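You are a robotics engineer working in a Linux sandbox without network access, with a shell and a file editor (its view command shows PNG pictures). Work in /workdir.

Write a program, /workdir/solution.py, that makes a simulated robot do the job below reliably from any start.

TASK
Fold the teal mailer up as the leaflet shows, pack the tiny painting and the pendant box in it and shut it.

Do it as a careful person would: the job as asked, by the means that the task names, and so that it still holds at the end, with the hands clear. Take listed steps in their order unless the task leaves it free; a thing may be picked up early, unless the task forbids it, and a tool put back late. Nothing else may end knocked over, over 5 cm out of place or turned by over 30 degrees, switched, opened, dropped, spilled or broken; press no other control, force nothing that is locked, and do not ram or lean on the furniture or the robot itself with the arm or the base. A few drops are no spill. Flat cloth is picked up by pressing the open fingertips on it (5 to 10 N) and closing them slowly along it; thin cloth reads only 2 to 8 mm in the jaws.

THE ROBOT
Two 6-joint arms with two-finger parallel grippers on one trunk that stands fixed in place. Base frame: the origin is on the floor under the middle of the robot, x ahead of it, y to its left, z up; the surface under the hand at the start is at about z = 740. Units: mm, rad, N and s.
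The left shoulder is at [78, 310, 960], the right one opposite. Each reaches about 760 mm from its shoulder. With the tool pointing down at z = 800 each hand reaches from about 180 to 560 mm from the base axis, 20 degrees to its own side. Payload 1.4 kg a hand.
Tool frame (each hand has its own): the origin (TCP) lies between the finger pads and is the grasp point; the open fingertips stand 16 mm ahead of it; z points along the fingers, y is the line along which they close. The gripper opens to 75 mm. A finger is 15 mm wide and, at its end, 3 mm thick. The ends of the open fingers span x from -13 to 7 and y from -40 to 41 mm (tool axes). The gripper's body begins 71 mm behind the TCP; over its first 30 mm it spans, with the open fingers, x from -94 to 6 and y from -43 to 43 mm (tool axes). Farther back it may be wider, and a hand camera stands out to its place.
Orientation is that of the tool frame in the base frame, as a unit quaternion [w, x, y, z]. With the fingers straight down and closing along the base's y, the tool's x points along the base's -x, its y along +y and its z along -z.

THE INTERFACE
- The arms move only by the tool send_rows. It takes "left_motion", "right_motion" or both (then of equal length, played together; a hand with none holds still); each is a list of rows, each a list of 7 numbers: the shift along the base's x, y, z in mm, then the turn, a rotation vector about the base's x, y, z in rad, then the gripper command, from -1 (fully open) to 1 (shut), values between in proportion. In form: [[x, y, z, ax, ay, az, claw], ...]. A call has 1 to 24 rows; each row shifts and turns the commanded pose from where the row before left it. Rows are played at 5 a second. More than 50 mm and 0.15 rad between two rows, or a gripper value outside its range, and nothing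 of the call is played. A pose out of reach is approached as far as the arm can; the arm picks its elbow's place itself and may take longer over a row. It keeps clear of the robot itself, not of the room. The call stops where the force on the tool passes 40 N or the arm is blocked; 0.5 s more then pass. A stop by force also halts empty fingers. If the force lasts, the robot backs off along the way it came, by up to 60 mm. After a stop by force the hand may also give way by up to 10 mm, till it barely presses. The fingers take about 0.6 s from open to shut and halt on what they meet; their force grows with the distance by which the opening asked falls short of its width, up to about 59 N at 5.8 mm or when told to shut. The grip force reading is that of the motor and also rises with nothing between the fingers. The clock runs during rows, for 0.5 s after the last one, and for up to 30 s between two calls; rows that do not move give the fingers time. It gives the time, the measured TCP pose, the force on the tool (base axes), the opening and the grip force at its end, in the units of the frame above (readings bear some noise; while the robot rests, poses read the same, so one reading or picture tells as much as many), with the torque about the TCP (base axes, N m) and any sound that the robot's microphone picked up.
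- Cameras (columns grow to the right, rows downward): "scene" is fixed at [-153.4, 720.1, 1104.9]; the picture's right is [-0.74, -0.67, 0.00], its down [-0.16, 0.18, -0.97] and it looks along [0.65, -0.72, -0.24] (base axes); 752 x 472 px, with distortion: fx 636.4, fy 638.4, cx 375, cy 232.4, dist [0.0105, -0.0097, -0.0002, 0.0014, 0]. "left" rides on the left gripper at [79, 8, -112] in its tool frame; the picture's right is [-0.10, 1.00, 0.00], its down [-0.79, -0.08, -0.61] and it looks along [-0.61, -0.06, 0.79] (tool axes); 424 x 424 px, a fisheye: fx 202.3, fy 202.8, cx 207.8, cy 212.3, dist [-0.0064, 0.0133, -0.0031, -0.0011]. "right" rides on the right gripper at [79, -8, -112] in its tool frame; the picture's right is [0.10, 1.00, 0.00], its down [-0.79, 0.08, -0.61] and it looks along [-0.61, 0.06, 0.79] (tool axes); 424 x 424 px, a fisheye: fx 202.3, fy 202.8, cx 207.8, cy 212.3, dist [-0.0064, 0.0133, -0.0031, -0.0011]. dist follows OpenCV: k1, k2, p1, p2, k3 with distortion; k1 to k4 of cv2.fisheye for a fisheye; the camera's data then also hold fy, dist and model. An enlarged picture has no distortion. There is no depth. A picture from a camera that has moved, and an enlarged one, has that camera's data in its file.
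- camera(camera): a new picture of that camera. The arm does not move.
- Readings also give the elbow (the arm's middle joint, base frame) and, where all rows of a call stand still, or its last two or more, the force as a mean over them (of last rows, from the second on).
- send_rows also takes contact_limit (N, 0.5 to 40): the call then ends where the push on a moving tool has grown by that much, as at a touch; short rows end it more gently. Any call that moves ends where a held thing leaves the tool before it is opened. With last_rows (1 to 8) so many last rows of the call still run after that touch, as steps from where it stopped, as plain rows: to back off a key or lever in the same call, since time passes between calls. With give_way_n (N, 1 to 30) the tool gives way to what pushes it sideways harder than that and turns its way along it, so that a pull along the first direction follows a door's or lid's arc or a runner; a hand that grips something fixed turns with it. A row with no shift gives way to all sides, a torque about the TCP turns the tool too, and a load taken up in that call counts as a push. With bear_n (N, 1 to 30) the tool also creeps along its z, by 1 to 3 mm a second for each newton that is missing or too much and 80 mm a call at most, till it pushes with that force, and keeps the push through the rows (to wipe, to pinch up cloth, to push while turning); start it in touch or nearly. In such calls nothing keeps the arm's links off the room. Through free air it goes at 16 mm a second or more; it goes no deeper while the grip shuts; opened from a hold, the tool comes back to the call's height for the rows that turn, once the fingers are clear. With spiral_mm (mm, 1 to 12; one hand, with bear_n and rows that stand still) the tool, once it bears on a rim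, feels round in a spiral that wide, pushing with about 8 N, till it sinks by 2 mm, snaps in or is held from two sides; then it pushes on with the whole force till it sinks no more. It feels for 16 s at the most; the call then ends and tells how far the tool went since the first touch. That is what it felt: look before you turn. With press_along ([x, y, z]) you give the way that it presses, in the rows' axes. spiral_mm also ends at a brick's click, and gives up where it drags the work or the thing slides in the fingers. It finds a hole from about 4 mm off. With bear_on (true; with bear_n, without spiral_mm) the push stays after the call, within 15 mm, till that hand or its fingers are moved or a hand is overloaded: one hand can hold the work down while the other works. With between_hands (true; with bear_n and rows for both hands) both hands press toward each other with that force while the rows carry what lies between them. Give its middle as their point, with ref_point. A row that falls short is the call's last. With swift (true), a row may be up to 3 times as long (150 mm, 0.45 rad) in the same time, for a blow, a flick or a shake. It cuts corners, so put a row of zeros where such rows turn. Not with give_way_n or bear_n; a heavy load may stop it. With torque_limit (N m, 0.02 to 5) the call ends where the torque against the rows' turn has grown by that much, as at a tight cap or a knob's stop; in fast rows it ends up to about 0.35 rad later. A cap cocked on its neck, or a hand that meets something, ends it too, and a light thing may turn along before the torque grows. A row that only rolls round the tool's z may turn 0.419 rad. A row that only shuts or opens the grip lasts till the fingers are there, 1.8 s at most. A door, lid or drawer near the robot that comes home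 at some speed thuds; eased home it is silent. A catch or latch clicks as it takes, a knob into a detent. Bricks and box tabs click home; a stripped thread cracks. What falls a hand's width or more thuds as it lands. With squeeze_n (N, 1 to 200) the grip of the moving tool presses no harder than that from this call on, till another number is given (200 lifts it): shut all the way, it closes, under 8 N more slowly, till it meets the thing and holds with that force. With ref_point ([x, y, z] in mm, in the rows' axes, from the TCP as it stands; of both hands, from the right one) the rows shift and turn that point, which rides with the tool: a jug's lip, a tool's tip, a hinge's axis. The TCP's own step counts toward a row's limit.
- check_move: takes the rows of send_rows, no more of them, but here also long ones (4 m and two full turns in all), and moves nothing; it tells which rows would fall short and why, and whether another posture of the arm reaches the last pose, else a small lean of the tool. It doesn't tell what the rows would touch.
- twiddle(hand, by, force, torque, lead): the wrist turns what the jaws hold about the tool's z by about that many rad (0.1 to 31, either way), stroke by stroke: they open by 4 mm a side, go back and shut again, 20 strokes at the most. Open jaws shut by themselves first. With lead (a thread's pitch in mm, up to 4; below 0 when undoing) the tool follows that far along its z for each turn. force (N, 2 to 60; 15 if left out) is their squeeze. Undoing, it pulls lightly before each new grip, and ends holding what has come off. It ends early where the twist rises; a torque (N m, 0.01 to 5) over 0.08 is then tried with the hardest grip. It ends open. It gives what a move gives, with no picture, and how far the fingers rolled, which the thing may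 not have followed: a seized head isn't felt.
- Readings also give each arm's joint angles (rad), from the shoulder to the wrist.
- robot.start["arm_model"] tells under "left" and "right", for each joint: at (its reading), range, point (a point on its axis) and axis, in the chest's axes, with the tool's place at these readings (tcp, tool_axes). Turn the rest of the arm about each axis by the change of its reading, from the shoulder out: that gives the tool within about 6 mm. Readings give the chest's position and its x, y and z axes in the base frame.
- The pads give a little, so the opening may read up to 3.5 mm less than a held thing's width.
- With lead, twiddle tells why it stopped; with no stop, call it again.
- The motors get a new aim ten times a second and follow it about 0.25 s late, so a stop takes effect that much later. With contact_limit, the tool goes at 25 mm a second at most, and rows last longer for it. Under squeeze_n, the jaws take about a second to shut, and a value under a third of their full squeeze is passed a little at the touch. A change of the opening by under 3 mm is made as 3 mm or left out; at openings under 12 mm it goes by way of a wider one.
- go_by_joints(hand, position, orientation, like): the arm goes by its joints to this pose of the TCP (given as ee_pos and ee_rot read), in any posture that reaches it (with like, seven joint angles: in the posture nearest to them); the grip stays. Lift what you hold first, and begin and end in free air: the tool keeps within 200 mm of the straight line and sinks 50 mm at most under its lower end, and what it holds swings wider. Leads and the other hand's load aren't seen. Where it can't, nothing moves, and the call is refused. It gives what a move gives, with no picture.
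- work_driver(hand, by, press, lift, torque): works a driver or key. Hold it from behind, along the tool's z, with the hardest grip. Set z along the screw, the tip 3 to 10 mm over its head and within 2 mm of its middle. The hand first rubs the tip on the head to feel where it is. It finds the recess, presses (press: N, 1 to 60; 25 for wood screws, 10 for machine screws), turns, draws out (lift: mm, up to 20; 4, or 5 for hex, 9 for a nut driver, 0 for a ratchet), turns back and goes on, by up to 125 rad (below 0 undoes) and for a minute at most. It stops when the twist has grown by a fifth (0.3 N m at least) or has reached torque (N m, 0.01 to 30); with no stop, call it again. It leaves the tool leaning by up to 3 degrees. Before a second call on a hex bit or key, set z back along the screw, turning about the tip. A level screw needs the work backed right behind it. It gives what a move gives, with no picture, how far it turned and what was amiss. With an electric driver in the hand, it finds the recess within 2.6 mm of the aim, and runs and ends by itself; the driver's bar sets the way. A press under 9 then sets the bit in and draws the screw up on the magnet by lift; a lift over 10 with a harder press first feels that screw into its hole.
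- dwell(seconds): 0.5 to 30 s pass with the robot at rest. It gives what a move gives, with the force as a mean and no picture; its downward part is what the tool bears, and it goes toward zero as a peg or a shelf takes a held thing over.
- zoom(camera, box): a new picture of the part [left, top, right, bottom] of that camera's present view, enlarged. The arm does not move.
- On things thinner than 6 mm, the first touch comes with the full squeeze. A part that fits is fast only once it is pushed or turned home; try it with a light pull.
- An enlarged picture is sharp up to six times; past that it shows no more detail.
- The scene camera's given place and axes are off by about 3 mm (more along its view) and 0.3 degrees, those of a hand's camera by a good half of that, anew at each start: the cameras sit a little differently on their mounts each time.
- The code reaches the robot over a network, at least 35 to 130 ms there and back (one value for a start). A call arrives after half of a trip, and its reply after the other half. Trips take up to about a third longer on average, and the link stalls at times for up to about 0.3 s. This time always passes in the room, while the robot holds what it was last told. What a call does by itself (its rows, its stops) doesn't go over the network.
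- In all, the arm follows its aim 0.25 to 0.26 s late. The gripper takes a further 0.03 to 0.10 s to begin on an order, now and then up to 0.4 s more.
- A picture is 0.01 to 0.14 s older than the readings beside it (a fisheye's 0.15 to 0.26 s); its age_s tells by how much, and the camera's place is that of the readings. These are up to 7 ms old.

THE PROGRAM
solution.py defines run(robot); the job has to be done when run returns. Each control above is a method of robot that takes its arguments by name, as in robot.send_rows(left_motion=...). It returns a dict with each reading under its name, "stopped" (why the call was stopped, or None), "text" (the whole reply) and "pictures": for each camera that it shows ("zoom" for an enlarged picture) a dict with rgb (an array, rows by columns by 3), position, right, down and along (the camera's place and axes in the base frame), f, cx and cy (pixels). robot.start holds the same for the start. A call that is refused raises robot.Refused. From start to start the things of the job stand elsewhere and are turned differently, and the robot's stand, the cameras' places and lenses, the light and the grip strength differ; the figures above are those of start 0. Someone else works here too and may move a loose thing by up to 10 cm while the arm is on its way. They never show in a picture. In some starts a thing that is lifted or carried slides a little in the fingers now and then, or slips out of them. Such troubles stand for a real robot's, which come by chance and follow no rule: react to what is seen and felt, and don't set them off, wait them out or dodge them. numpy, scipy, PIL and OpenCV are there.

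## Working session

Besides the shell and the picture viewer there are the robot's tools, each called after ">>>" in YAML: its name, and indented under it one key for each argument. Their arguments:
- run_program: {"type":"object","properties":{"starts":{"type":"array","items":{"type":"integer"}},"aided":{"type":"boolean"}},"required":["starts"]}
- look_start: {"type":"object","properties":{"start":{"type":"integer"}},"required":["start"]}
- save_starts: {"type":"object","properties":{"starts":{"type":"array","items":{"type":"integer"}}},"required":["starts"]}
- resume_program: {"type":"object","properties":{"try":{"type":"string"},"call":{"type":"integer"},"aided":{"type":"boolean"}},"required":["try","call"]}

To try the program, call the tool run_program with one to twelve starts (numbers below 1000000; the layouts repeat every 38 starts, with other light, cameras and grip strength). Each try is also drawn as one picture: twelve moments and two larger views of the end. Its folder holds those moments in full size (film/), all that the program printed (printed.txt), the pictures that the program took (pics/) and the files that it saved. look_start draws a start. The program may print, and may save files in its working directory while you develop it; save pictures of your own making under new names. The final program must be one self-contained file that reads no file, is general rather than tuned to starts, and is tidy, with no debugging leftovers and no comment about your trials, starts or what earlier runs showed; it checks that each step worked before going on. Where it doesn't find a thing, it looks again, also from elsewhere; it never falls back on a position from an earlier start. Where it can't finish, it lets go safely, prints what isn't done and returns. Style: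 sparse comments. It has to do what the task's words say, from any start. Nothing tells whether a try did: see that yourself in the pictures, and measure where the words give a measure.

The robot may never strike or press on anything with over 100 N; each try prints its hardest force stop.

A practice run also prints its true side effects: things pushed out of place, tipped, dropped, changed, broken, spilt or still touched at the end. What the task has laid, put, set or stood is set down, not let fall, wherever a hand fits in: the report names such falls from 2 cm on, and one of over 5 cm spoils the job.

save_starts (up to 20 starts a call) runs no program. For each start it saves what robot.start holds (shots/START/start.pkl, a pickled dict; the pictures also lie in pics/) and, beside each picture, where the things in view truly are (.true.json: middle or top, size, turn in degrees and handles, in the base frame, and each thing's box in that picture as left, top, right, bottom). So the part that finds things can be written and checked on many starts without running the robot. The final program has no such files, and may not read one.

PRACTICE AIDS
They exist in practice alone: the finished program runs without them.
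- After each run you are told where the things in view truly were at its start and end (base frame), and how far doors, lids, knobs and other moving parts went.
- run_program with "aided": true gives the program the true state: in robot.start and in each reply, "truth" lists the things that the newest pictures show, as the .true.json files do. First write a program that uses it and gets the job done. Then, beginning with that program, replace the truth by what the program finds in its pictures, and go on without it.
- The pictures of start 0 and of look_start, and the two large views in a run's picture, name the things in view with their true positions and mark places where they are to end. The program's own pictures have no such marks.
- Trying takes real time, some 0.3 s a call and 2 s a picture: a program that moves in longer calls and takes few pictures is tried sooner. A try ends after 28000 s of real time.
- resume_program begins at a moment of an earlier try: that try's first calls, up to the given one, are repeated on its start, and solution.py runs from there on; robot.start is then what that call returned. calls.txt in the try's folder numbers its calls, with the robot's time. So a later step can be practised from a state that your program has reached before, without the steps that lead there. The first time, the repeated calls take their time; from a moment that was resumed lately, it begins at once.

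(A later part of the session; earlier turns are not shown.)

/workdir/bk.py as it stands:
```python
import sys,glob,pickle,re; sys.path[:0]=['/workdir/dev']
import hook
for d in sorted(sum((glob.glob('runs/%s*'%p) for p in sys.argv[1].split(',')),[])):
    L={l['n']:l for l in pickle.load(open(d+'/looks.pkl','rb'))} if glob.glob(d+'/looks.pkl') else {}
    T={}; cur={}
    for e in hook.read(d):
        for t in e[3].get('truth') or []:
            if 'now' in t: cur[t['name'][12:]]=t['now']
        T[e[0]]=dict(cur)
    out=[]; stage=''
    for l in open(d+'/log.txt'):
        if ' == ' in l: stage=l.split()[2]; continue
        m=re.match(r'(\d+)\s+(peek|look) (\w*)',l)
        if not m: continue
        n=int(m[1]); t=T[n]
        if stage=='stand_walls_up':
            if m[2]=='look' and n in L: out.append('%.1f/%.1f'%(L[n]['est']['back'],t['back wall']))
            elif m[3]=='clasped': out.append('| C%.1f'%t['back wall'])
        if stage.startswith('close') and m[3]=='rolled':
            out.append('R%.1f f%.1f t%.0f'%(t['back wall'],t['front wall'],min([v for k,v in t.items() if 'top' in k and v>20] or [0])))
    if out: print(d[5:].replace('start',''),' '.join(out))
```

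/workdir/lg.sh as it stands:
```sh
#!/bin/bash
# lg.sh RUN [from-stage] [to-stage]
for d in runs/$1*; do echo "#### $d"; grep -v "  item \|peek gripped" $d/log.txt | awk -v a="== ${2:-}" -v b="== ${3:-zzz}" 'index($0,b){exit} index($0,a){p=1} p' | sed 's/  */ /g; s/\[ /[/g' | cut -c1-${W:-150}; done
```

View /tmp/m.png

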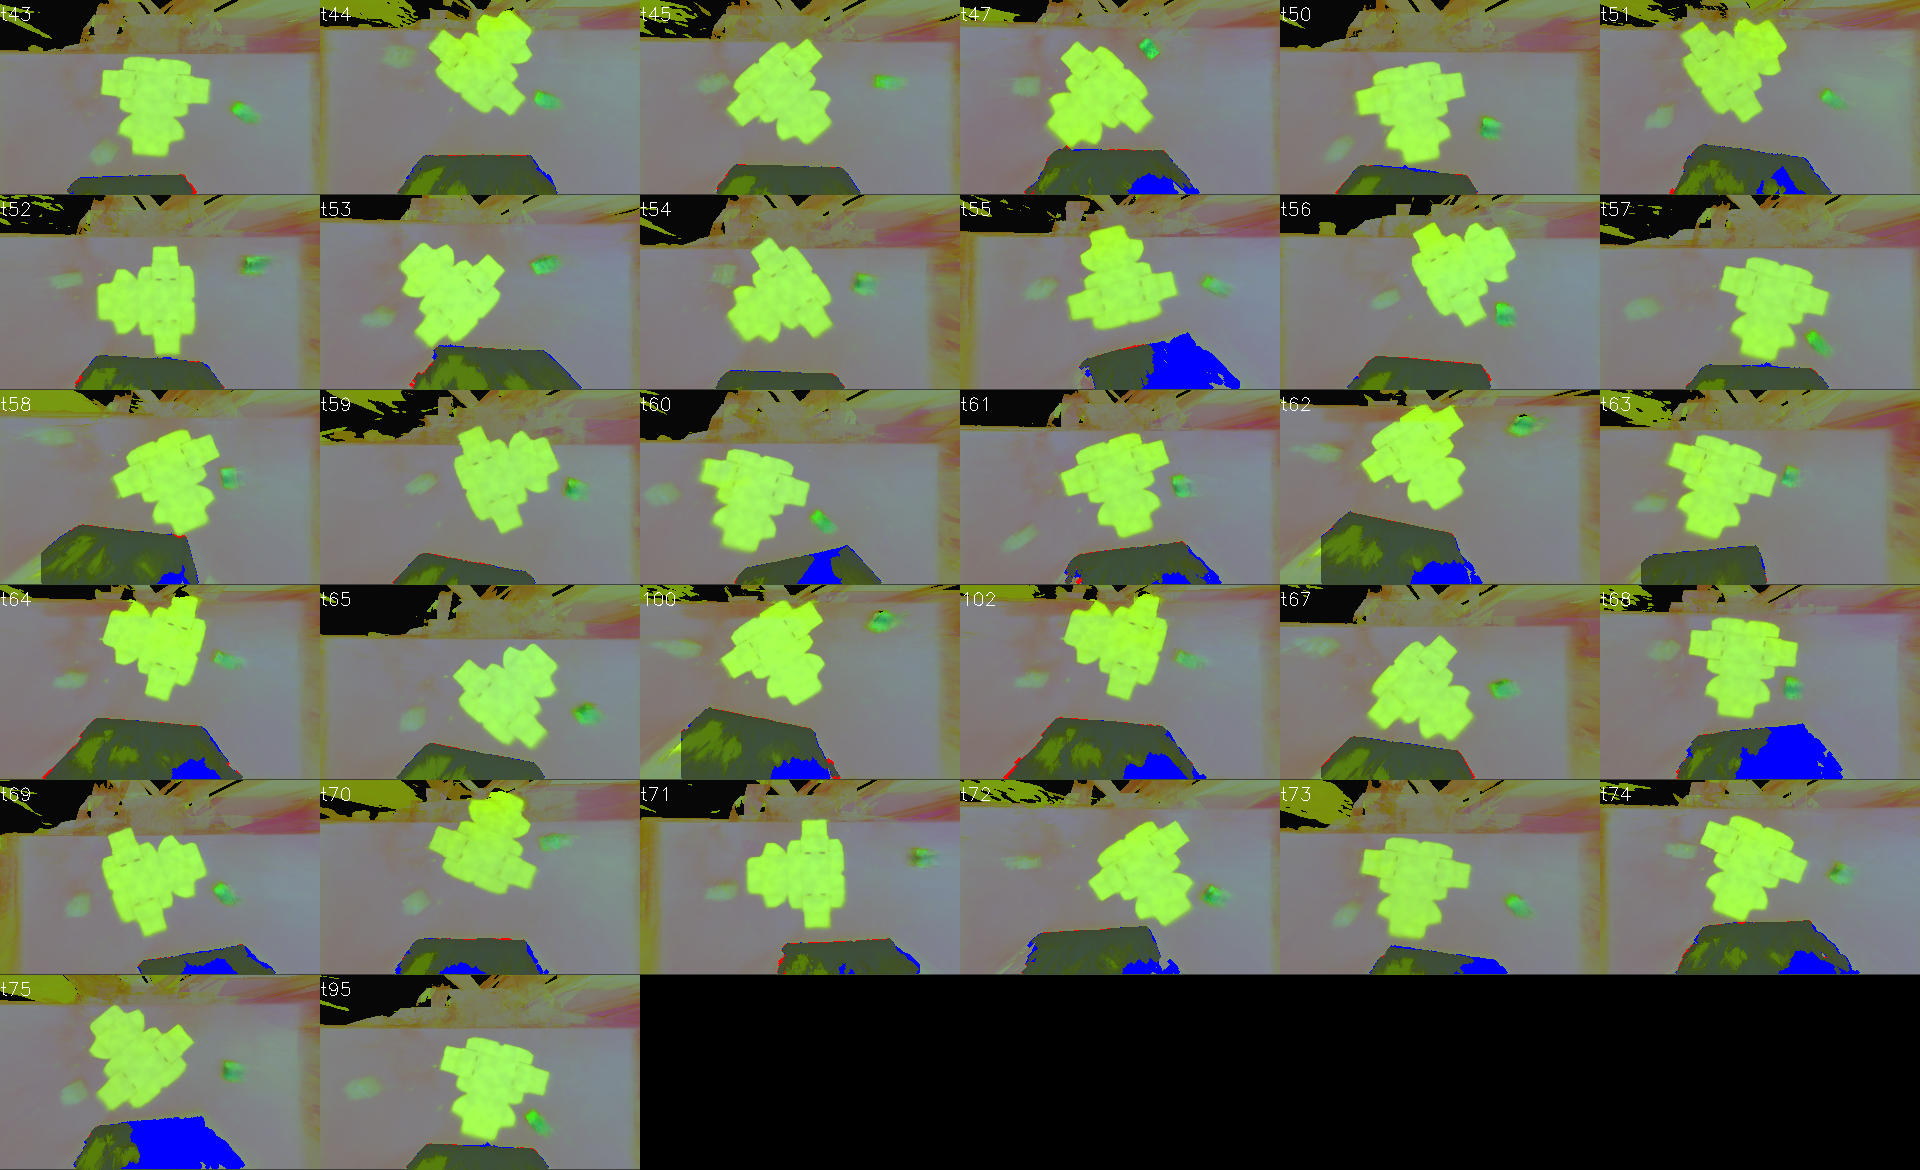

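```bash
cd /workdir
sed -n '/== clear_table/,/== lay_blank/p' runs/082_start95/log.txt | sed 's/  */ /g' | cut -c1-150 | head -8; W=160 ./lg.sh 082_start67 crease_wings | cut -c1-160; python3 sm.py 082 'shut_lid:(forks|look)' lid,tuck | cut -c1-220
```

```text
50 == clear_table t=65
55 item painting [654.0, 208.0, 748.0] 37.0 t0 | err [6. 2.3 2. ]
TROUBLE the left hand cannot reach clear_table:1288 park:1268 pick_up:1234 move:356
56 peek trouble d[0 0 0] t0 | 
56 trouble the left hand cannot reach
70 look [459, 58, -104] t0 | err -0.2 0.4 -0.2 
71 == clear_table t=91
76 item painting [654.0, 208.0, 748.0] 37.0 t0 | err [6.3 2.3 1.2]
#### runs/082_start67
482 == crease_wings t=712
486 peek pinched d[-2 -2 0] t0 lid=-0 | L[99 52 115] e[-2 -2 -4] w3 R[99 52 118] e[-2 -2 0] w3
490 peek wings d[-2 1 0] t0 w-=18 w+=103 | L[101 41 112] e[2 -4 -6] w3 R[69 31 117] e[-2 0 -2] w3
493 peek wings d[-4 -7 1] t0 w-=101 w+=47 | L[67 25 112] e[-4 -6 -6] w3 R[97 36 117] e[3 -1 -2] w3
496 peek wings d[-4 2 0] t0 w-=58 w+=57 | L[93 28 112] e[4 -5 -6] w3 R[85 31 117] e[-4 -2 -2] w3
498 == crease_tuck t=750
507 peek tuck held d[-3 1 -2] t0 back=91 lid=12 | L[34 21 182] e[-1 -1 -3] w2 R[88 18 113] e[-2 -1 2] w3
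509 peek tuck d[2 0 -1] t7 lid=-8 tuck=98 | L[32 70 165] e[-3 1 5] w2 R[88 57 120] e[-2 0 -2] w4
512 peek tuck d[-4 1 -1] t0 lid=11 tuck=63 | L[33 10 170] e[-2 1 0] w2 R[88 19 113] e[-2 -3 0] w3
528 look [420, 3, -95] t0 t-=87 w-=56 lid=3 tuck=58 w+=59 | err -0.0 2.6 0.0 
529 == shut_lid t=804
533 peek forks d[0 -3 -0] t0 i-=92 lid=16 tuck=79 | L[83 12 131] e[0 -2 -1] w75 R[82 11 131] e[-1 -2 -2] w75
535 peek forks d[3 -3 -0] t0 w-=96 w+=99 | L[52 12 132] e[-1 -2 0] w75 R[53 9 131] e[-1 -5 -1] w75
537 peek forks d[9 -3 -0] t0 w-=88 lid=42 tuck=72 w+=89 | L[54 -40 106] e[-5 -6 -2] w57 R[56 -40 106] e[-3 -6 -2] w57
541 look [429, 3, -95] t0 | err 0.1 1.3 -0.2 
546 look [429, 3, -95] t0 lid=43 w+=88 | err -0.3 1.2 -0.2 
551 look [429, 3, -95] t0 tuck=78 | err 0.0 0.9 -0.3 
553 peek forks d[3 -1 0] t0 w-=72 w+=70 | L[84 -61 88] e[2 0 -1] w57 R[81 -64 86] e[0 -4 -3] w57
560 look [430, -33, -95] t0 lid=21 tuck=58 | err -1.8 1.1 -0.3 
562 peek taken d[24 -18 1] t0 w-=67 tuck=57 w+=64 | L[-7 5 168] e[5 3 2] w35 R[47 -69 84] e[3 -6 -5] w57
568 look [452, -50, -94] t0 | err 0.4 1.5 0.0 w++24
575 look [452, -50, -94] t0 w+=66 | err 0.1 0.3 0.2 
TROUBLE the left hand cannot reach shut_lid:2053 tuck_in:2007 lead_on:2005 track:996
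576 peek trouble d[-0 -0 -0] t0 | L[8 -22 166] e[4 1 1] w35 R[86 -15 59] e[2 -5 -5] w0
576 trouble the left hand cannot reach
588 look [453, -49, -95] t0 w+=63 | err 0.8 3.2 0.4 w-+22 w++25
589 == shut_lid t=868
593 peek forks d[-1 -3 -0] t0 tuck=74 | L[83 4 128] e[0 -5 -2] w75 R[84 4 128] e[1 -4 -3] w75
595 peek forks d[5 -5 1] t0 t-=89 i-=91 t+=89 i+=90 w-=92 lid=29 tuck=67 w+=100 | L[51 2 125] e[-3 -6 -5] w75 R[54 1 124] e[0 -7 -6] w75
597 peek forks d[14 -5 2] t0 w-=88 lid=44 tuck=64 w+=88 | L[53 -36 106] e[-6 -2 -1] w56 R[55 -39 105] e[-4 -5 -3] w58
601 look [468, -51, -93] t0 | err 0.9 1.7 -0.0 lid+3
606 look [468, -51, -93] t0 tuck=70 | err 1.0 1.9 0.0 
611 look [468, -51, -93] t0 tuck=73 | err 1.3 1.7 0.0 
613 peek forks d[1 -1 -1] t0 tuck=80 | L[82 -63 91] e[-3 -2 -3] w56 R[78 -65 91] e[1 -1 -3] w58
620 look [470, -50, -94] t0 lid=40 | err 1.3 2.0 0.4 
622 peek taken d[-1 -1 1] t0 lid=44 tuck=72 | L[-10 -25 128] e[2 -7 0] w50 R[80 -66 94] e[0 -1 -1] w58
628 look [470, -50, -93] t0 | err 1.9 2.0 0.2 
635 look [470, -50, -93] t0 | err 1.5 0.3 0.3 
641 peek bent d[-2 -0 -0] t0 lid=46 tuck=122 | L[-10 -6 101] e[2 7 11] w46 R[85 -16 60] e[1 -6 -4] w0
645 look [470, -50, -93] t0 | err 1.4 1.6 0.3 
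649 peek entering d[-1 -2 -0] t0 lid=49 tuck=129 | L[-14 -13 94] e[-2 24 10] w42 R[86 -17 59] e[1 -7 -5] w0
653 peek entered d[-4 0 2] t0 lid=67 tuck=124 | L[-12 -26 74] e[0 20 13] w42 R[85 -17 59] e[0 -7 -5] w0
657 look [467, -48, -91] t0 | err 0.6 -0.5 -0.1 tuck+10
659 peek freed d[-1 0 0] t0 tuck=104 | L[-14 -26 79] e[-2 16 -2] w75 R[84 -15 59] e[0 -7 -5] w0
661 peek lowered d[-1 0 0] t0 lid=86 tuck=93 | L[-14 -32 65] e[-1 14 0] w75 R[85 -15 60] e[1 -7 -4] w0
670 look [467, -48, -91] t0 | err 1.5 2.6 -0.0 
682 look [467, -48, -91] t0 lid=92 tuck=88 | err 2.1 2.4 -0.1 
END 682 t=968
082_100 
082_102 
082_67 533(16/79) 535(16/79) 537(42/72) 541(42/72) 546(43/72) 551(43/78) 553(43/78) 560(21/58) 568(21/57) 575(21/57) 588(21/57) 593(21/74) 595(29/67) 597(44/64) 601(44/64) 606(44/70) 611(44/73) 613(44/80) 620(40/80) 628(
082_68 558(15/80) 560(15/80) 562(46/64) 566(46/64) 568(42/68) 575(42/68) 583(42/74) 590(42/74) 600(46/116) 612(70/123) 625(83/96) 637(83/96)
082_69 573(17/78) 575(17/78) 577(47/61) 581(47/61) 583(45/61) 590(45/61) 598(45/65) 605(45/67) 615(45/115) 627(68/121) 640(82/97) 652(82/97)
082_70 564(14/82) 566(16/80) 568(45/66) 572(45/66) 577(48/66) 579(46/70) 586(46/70) 594(46/70) 601(46/70) 611(51/115) 623(68/124) 636(81/98) 648(81/98)
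082_71 562(16/79) 564(18/77) 566(46/63) 570(46/63) 575(46/63) 577(44/71) 584(44/71) 592(44/71) 599(44/72) 609(46/119) 621(66/123) 629(75/113) 642(85/94) 654(85/94)
082_72 590(14/82) 592(14/82) 594(43/71) 598(43/71) 603(46/71) 605(46/75) 612(44/75) 620(44/75) 627(44/75) 637(46/116) 649(74/105) 662(88/92) 674(88/92)
082_73 570(15/82) 572(18/78) 574(45/67) 578(45/67) 583(45/67) 585(45/76) 592(42/73) 600(42/76) 607(42/76) 617(47/118) 629(68/127) 642(82/97) 654(82/97)
082_74 
082_75 574(14/81) 576(17/79) 578(45/66) 582(45/66) 587(48/66) 589(46/70) 596(46/70) 604(46/73) 611(46/73) 621(46/119) 633(66/122) 641(76/114) 654(85/94) 666(85/94)
082_95 652(15/80) 654(18/77) 656(45/64) 660(45/64) 665(47/64) 667(47/70) 674(45/70) 682(45/70) 689(45/70) 699(47/121) 711(66/123) 724(79/99) 736(79/99)
```

```bash
cd /workdir && ls && wc -l parts/*.py && cat parts/35_table.py
```

```text
__pycache__
bk.py
build.py
cal.py
calib.pkl
dev
dry.py
dry2.py
dry3.py
ed.py
endv.py
fb.py
final.py
fit0.py
fr.py
itm.py
last.sh
lg.sh
mont.py
parts
pic.py
pics
plot.py
res.sh
runs
shots
sm.py
snap.py
solution.py
src.py
start0
states
svy.py
t.py
t2.py
tab.py
tr.py
v
  375 parts/10_base.py
  110 parts/20_mailer.py
  228 parts/30_vision.py
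  137 parts/35_table.py
  100 parts/40_eyes.py
  124 parts/50_hand.py
   85 parts/60_job.py
  134 parts/65_goods.py
  140 parts/70_drag.py
  155 parts/75_walls.py
  232 parts/80_sides.py
  244 parts/85_shut.py
   46 parts/90_run.py
 2110 total


# ---------------------------------------------------------------- the table and the goods

CELL = 4.0
GRID = np.stack(np.meshgrid(np.arange(80, 860, CELL), np.arange(-640, 640, CELL), TABLE, indexing='ij'), -1)[:, :, 0]
GOODS = {'painting': vec(76, 51, 17), 'pendant box': vec(70, 48, 18)}
Item = namedtuple('Item', 'name p yaw')


def cells(points):
    """Column and row in GRID."""
    return (points[..., 1::-1] - GRID[0, 0, 1::-1]) / CELL


def footprint(mailer):
    return fill(GRID.shape[:2], [cells(ROUGH_RIMS[name][0] @ R.T + t) for name, (R, t) in mailer.frames().items()])


def distance_to(mask):
    return ndimage.distance_transform_edt(mask == 0) * CELL


def tints(rgb):
    """Brightness, blueness and greenness."""
    red, green, blue = np.moveaxis(np.log(rgb + 8), -1, 0)
    return np.stack([np.maximum(red, blue), blue - red, green - (red + blue) / 2], -1)


def mosaic(views, height, most_teal=1.0):
    """The tints of a level plane seen from above, relative to the bare table; NaN where it is hidden."""
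    layers = []
    for view in views:
        pixels = view.project(GRID + height * Z)
        layer, bare = tints(sample(view.rgb, pixels)), sample(view.table, pixels) > 0.9
        bare &= (GRID[..., 0] > 300) & (np.abs(GRID[..., 1]) < 500)
        if bare.sum() > 200:
            layer -= np.median(layer[bare], 0)
            layer[(layer[..., 0] < -1.2) | (sample(view.teal, pixels) > most_teal)] = np.nan
            layers.append(layer)
    if not layers:
        raise Trouble('the table does not show')
    return np.ma.median(np.ma.masked_invalid(layers), 0).filled(np.nan)


def local_table(tint, spread=12):
    """The bare table's tints round each cell, which change with the light."""
    bare = (np.abs(tint) < (0.6, 0.25, 0.12)).all(-1, keepdims=True)
    local = 0
    for _ in range(2):
        local = (ndimage.gaussian_filter(np.where(bare, tint, 0), (spread, spread, 0))
                 / (ndimage.gaussian_filter(bare * 1.0, (spread, spread, 0)) + 1e-3))
        bare = bare & (np.abs(tint - local)[..., 1:2] < 0.08)
    return local


def likeness(name, tint):
    """From 1 for the item's colour to -1 for the table's, given tints relative to the table."""
    bright, blue, green = np.moveaxis(np.nan_to_num(tint, nan=-9), -1, 0)
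    bare = np.clip((0.13 - np.hypot(blue, 0.7 * green)) / 0.05, 0, 1)
    if name == 'painting':
        own = np.clip((-green - 0.25) / 0.15, 0, 1) * (bright > -1.5)
    else:
        own = np.clip((blue - 0.12) / 0.05, 0, 1) * (np.abs(green) < 0.25) * (bright > -0.5)
    return own - bare * (bright > -1.0)


class Table:
    """The table's near edge, and the distance of each cell from the leaflet."""

    def __init__(self, views, blank):
        tint = mosaic(views, 0)
        profile = np.percentile(np.nan_to_num(tint[:85, np.abs(GRID[0, :, 1]) < 480, 0], nan=-1.2), 60, 1)
        self.edge = GRID[max(np.flatnonzero(profile[4:] - profile[:-4] > 0.17), default=0), 0, 0]
        odd = np.nan_to_num(np.linalg.norm((tint - local_table(tint, 40))[..., 1:], axis=-1)) > 0.13
        odd &= (distance_to(footprint(blank)) > 16) & (GRID[..., 0] > 480) & (np.abs(GRID[..., 1]) < 480)
        labels, count = ndimage.label(ndimage.binary_opening(odd, iterations=2))
        leaflet = np.isin(labels, np.flatnonzero(np.bincount(labels.ravel())[1:] * CELL ** 2 > 15000) + 1)
        leaflet[-1] = True
        self.room = distance_to(leaflet)

    def to_leaflet(self, points):
        return ndimage.map_coordinates(self.room, np.moveaxis(cells(points)[..., ::-1], -1, 0), order=1, mode='nearest')


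def corners(item):
    box = np.array([(x, y, z) for z in (0, 1) for x, y in ((-0.5, -0.5), (0.5, -0.5), (0.5, 0.5), (-0.5, 0.5))])
    return item.p + (box * GOODS[item.name]) @ turn(Z, item.yaw).T


def item_evidence(view, name, p):
    """From 1 where the picture is as blue as the item at p to -1 where it is as the table round it, or None."""
    ring = np.array([[radius * heading(a) for a in range(0, 360, 6) for radius in (60, 70, 80)]])
    around, tint = view.project(p + ring), tints(view.rgb)
    bare = sample(view.table, around) > 0.9
    if bare.mean() < 0.3:
        return None
    bright, blue, green = np.moveaxis(tint - np.median(sample(tint, around)[bare], 0), -1, 0)
    known = (bright > (-1.5 if name == 'painting' else -1.0)) & (green < 0.25)
    top = view.project(p + GOODS[name][2] * Z + 0.3 * ring)
    own = np.median(sample(blue * known, top))
    if own < 0.12:
        return None
    return cv2.resize(np.clip((blue - min(0.6 * own, 0.4)) / 0.06, -1, 1) * known, None, fx=2, fy=2)


def find_item(name, views, mailer, allowed):
    """The item among the allowed cells, as a spot of its colour with bare table round it, or None."""
    tint = mosaic(views, GOODS[name][2], most_teal=0.1)
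    like = likeness(name, tint - local_table(tint))
    clutter = np.minimum(like + 1, 1) * (distance_to(footprint(mailer)) > 15) * np.isfinite(tint[..., 0])
    score = ndimage.gaussian_filter(like, 3) - 1.5 * ndimage.gaussian_filter(clutter, 20, mode='constant', cval=0.5)
    cell = np.unravel_index(np.argmax(np.where(allowed, score, -9)), score.shape)
    p = GRID[cell]
    patches = ((view, item_evidence(view, name, p)) for view in sorted(views, key=lambda view: view.pixel_size(p)))
    patches = list(islice(((view, evidence) for view, evidence in patches if evidence is not None), 4))
    globals()['SC'] = score, allowed  #D
    if score[cell] < 0.1 or not patches:
        return None

    def agree(values):
        points = corners(Item(name, vec(*values[:2], TABLE), values[2]))
        total = 0
        for view, evidence in patches:
            pixels = (2 * view.project(points) + 0.5).astype(np.float32)
            hull = cv2.convexHull(pixels)[:, 0]
            low, high = np.maximum(hull.min(0).astype(int) - 1, 0), np.maximum(hull.max(0).astype(int) + 2, 1)
            patch = evidence[low[1]:high[1], low[0]:high[0]]
            if patch.size:
                # A shaded side may take on the table's tint.
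                top, whole = fill(patch.shape, [pixels[4:] - low]), fill(patch.shape, [hull - low])
                total += np.sum(np.where(top, patch, np.maximum(patch, 0.2 * patch)) * whole)
        return total

    fits = [search(agree, vec(*p[:2], yaw), vec(6, 6, 12), 5) for yaw in range(0, 180, 45)]
    x, y, yaw = max(fits, key=lambda fit: fit[0])[1]
    return Item(name, vec(x, y, TABLE), wrap(yaw, 180))
```

```bash
cd /workdir && cat parts/60_job.py parts/65_goods.py
```

```text
# ---------------------------------------------------------------- what is known of the table

class Job:
    def __init__(self, robot):
        self.body = Body(robot)
        self.eyes = Eyes(robot, self.body)
        self.mailer = self.views = self.table = self.main = self.other = None
        self.items, self.parked, self.packed, self.way_back = {}, set(), set(), {}

    def stand_back(self):
        self.body.swing({arm: sided(arm, vec(380, -300, 940), 0, 180, 25) for arm in self.body.arms})

    def withdraw(self):
        """Put down what is carried, let go, and take both hands away."""
        for arm in self.body.arms:
            self.try_to_move(arm, self.way_back.pop(arm, []))
            here = arm.pose()
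            loose = shifted(here, width=FULL_WIDTH if here.width > 25 else here.width + 20 * (here.width > 0.7))
            back = drawn_back(loose, 70, loose.width)
            away = shifted(back, vec(0, 100 * arm.side, 30))
            if self.mailer and abs(wrap(self.mailer['yaw'] + 90)) > 45:
                away = back._replace(p=vec(350, back.p[1], TABLE + 280))
            self.try_to_move(arm, [loose, drawn_back(loose, 35, loose.width), back, away], squeeze_n=ANY_SQUEEZE)
        self.stand_back()

    def try_to_move(self, arm, poses, **options):
        for pose in poses:
            with suppress(Trouble):
                self.body.move({arm: [pose]}, step=15, rows=4, **options)

    def survey(self):
        """Look the table over, and calibrate both arms on the flat blank."""
        body, eyes = self.body, self.eyes
        shots = list(eyes.first_shots)
        for _ in range(3):
            self.stand_back()
            shots += eyes.hand_shots()
            blank = eyes.find_blank(shots)
            shots.append(eyes.scene_shot(blank.middle, 600))
            target = np.clip(blank.middle, (360, -60, TABLE), (440, 60, TABLE))
            for azimuth, lean, distance, spin, aside in [
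                    (-170, 45, 170, -40, 80), (-125, 5, 110, -80, 90), (-100, 25, 110, -80, 20),
                    (-100, 60, 170, -80, 0), (-100, 60, 170, 0, 0), (-100, 45, 110, 40, 0),
                    (-125, 45, 170, 80, 0), (-150, 45, 240, 80, 70)]:
                goals = {}
                for arm in body.arms:
                    pose = sided(arm, -aside * Y, azimuth + 180 + spin, azimuth, lean)
                    goals[arm] = pose._replace(p=target + pose.p - distance * pose.R[:, 2])
                body.swing(goals)
                shots += eyes.hand_shots()
            shots.append(eyes.scene_shot(blank.middle, 600))
            self.mailer, support = eyes.calibrate(shots, blank)
            if support >= 7:
                break
            shots = []
        else:
            raise Trouble('the flat mailer was not found')
        views = [eyes.view(shot, self.mailer.origin) for shot in shots if shot.arm]
        self.table = Table(views, self.mailer)
        self.items = {name: find_item(name, views, self.mailer, self.open_table()) for name in GOODS}
        self.stand_back()

    def open_table(self):
        return ((distance_to(footprint(self.mailer)) > 15) & (self.table.room > 20)
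                & (GRID[..., 0] > self.table.edge - 15) & (np.abs(GRID[..., 1]) < 590))

    def look(self, creases=()):
        """Measure the mailer's place and creases; those that have just been bent come with a guess."""
        for _ in range(3):
            guess = self.mailer.but(dict(creases))
            target = guess.origin + guess.axes @ vec(0, 40, 40)
            shots = [*self.eyes.hand_shots(), self.eyes.scene_shot(target, 520)]
            self.views = [self.eyes.view(shot, target) for shot in shots]
            self.mailer = recognise(self.views, guess)
            self.note('look', shots, guess, creases)  #D
            if norm(self.mailer.origin - guess.origin) < 40:
                break

    def note(self, *args):  #D
        pass  #D

    def peek(self, tag):  #D
        pass  #D


# ---------------------------------------------------------------- handling the goods

GOODS_SQUEEZE = 10
Way = namedtuple('Way', 'lean skew roll back', defaults=(0, 0, 0))
PACKING_WAYS = [Way(30)]
ALL_WAYS = [Way(lean, skew, roll, back) for lean in range(0, 60, 5) for skew in (0, 12, -12, 24, -24)
            for roll in (0, 8, -8) for back in (0, 18)]


def has_room(job, arm, pose, margin=0.08):
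    q, reach = arm.joints(pose)
    centres, radii = arm_balls(arm.side, q + arm.error[:6])
    return (reach > margin and np.all(centres[1:, 2] - radii[1:] > TABLE + 3) and platform_gap(centres, radii) > 15
            and np.all(job.table.to_leaflet(centres) > radii + 5))


def item_grip(item, way, width=FULL_WIDTH):
    """Fingers across the item's short side, with the horn toward its yaw and the wrist leant back from there."""
    azimuth, foot = item.yaw + way.skew, 7 * sin(way.lean)
    p = item.p - way.back * heading(item.yaw) + foot * heading(azimuth) + (2.5 + foot + 30 * abs(sin(way.roll))) * Z
    return Pose(p, turn(heading(azimuth), way.roll) @ tool(azimuth, azimuth + 180, way.lean), width)


def above_item(item, way):
    return drawn_back(shifted(item_grip(item, way), 25 * Z), 45, FULL_WIDTH)


def choose_grip(job, arm, item, ways):
    """The plainest grip that the arm can reach: the item with its yaw from that end, and the way."""
    def cost(choice):
        item, way = choice
        return abs(way.lean - 30) + abs(item.yaw) / 4 + 3 * abs(way.skew) + 8 * abs(way.roll) + 2 * way.back

    choices = [(item._replace(yaw=wrap(item.yaw + half)), way) for half in (0, 180) for way in ways]
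    return next((choice for choice in sorted(choices, key=cost)
                 if has_room(job, arm, item_grip(*choice)) and arm.reach(above_item(*choice)) > 0.03), None)


def spot_item(job, name, near=None):
    """Look for an item: round a place, then from farther back all over the table."""
    for outlook in [None] * (near is not None) + [(380, -300, 25), (340, -260, 0), (420, -120, 25)]:
        allowed = job.open_table()
        if outlook:
            x, y, lean = outlook
            job.body.swing({arm: sided(arm, vec(x, y, 940), 0, 180, lean) for arm in job.body.arms})
        else:
            allowed &= np.linalg.norm(GRID - near, axis=-1) < 150
        views = [job.eyes.view(shot, job.mailer.origin) for shot in job.eyes.hand_shots()]
        item = find_item(name, views, job.mailer, allowed)
        job.note('item', name, item)  #D
        if item:
            job.items[name] = item
            return item
    raise Trouble(f'the {name} was not found')


def holds(arm, name):
    return -7 < arm.opening - GOODS[name][1] < 14


def pick_up(job, arm, name, ways):
    """Grip an item in one of these ways and lift it a little. Gives the way, or None if none is in reach."""
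    body = job.body
    item = job.items[name] or spot_item(job, name)
    for _ in range(6):
        choice = choose_grip(job, arm, item, ways)
        if not choice:
            return None
        before, way = choice
        body.swing({arm: above_item(before, way)})
        item = spot_item(job, name, before.p)
        item = item._replace(yaw=before.yaw + wrap(item.yaw - before.yaw, 180))
        grip = item_grip(item, way)
        if norm(item.p - before.p) > 20 or abs(item.yaw - before.yaw) > 20 or not has_room(job, arm, grip, 0.02):
            continue
        body.move({arm: [shifted(grip, 30 * Z), grip]}, step=10, rows=3)
        body.move({arm: [shifted(grip, width=0)]}, rows=7, squeeze_n=GOODS_SQUEEZE)
        job.peek('gripped %s %.1f' % (way, arm.opening))  #D
        if holds(arm, name):
            body.move({arm: [shifted(grip, 18 * Z, 0)]}, rows=4)
            if holds(arm, name):
                return way
        body.move({arm: [grip, above_item(item, way)]}, rows=3)
        item = spot_item(job, name, item.p)
    raise Trouble(f'the {name} could not be picked up')


def parking_place(job, arm, name):
    """A place to the arm's side that the folding leaves alone."""
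    others = [item.p for item in job.items.values() if item and item.name != name]
    to_blank = distance_to(footprint(job.mailer))

    def room(p):
        column, row = np.rint(cells(p)).astype(int)
        gaps = [to_blank[row, column] - 45, job.table.to_leaflet(p[None])[0] - 20, *(norm(p - q) - 50 for q in others)]
        return min(*gaps, 70) - norm(p[:2] - (520, 400 * arm.side)) / 4

    return max((vec(x, y * arm.side, TABLE) for x in range(400, 580, 20) for y in range(380, 460, 20)), key=room)


def goods_arms(job):
    """Each item with the arm on its side."""
    names = sorted(GOODS, key=lambda name: -(job.items[name] or spot_item(job, name)).p[1])
    return list(zip(job.body.arms, names))


def park(job, arm, name):
    """Set an item aside, lengthwise to the arm."""
    for _ in range(4):
        way = pick_up(job, arm, name, ALL_WAYS)
        if not way:
            raise Trouble(f'the {name} is out of reach')
        parked = Item(name, parking_place(job, arm, name), 0)
        place = item_grip(parked, way, 0)
        job.way_back[arm] = [shifted(arm.goal(), -18 * Z)]
        job.body.move({arm: [shifted(place, 18 * Z)]}, step=15)
        carried = holds(arm, name)
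        job.body.move({arm: [place]}, rows=5)
        del job.way_back[arm]
        job.body.move({arm: [shifted(place, width=FULL_WIDTH)]}, rows=4)
        job.body.move({arm: [above_item(parked, way)]})
        if norm(spot_item(job, name, parked.p if carried else None).p - parked.p) < 30:
            return
    raise Trouble(f'the {name} could not be moved aside')


def clear_table(job):
    for arm, name in goods_arms(job):
        if name not in job.parked:
            park(job, arm, name)
            job.parked.add(name)
    job.stand_back()
```

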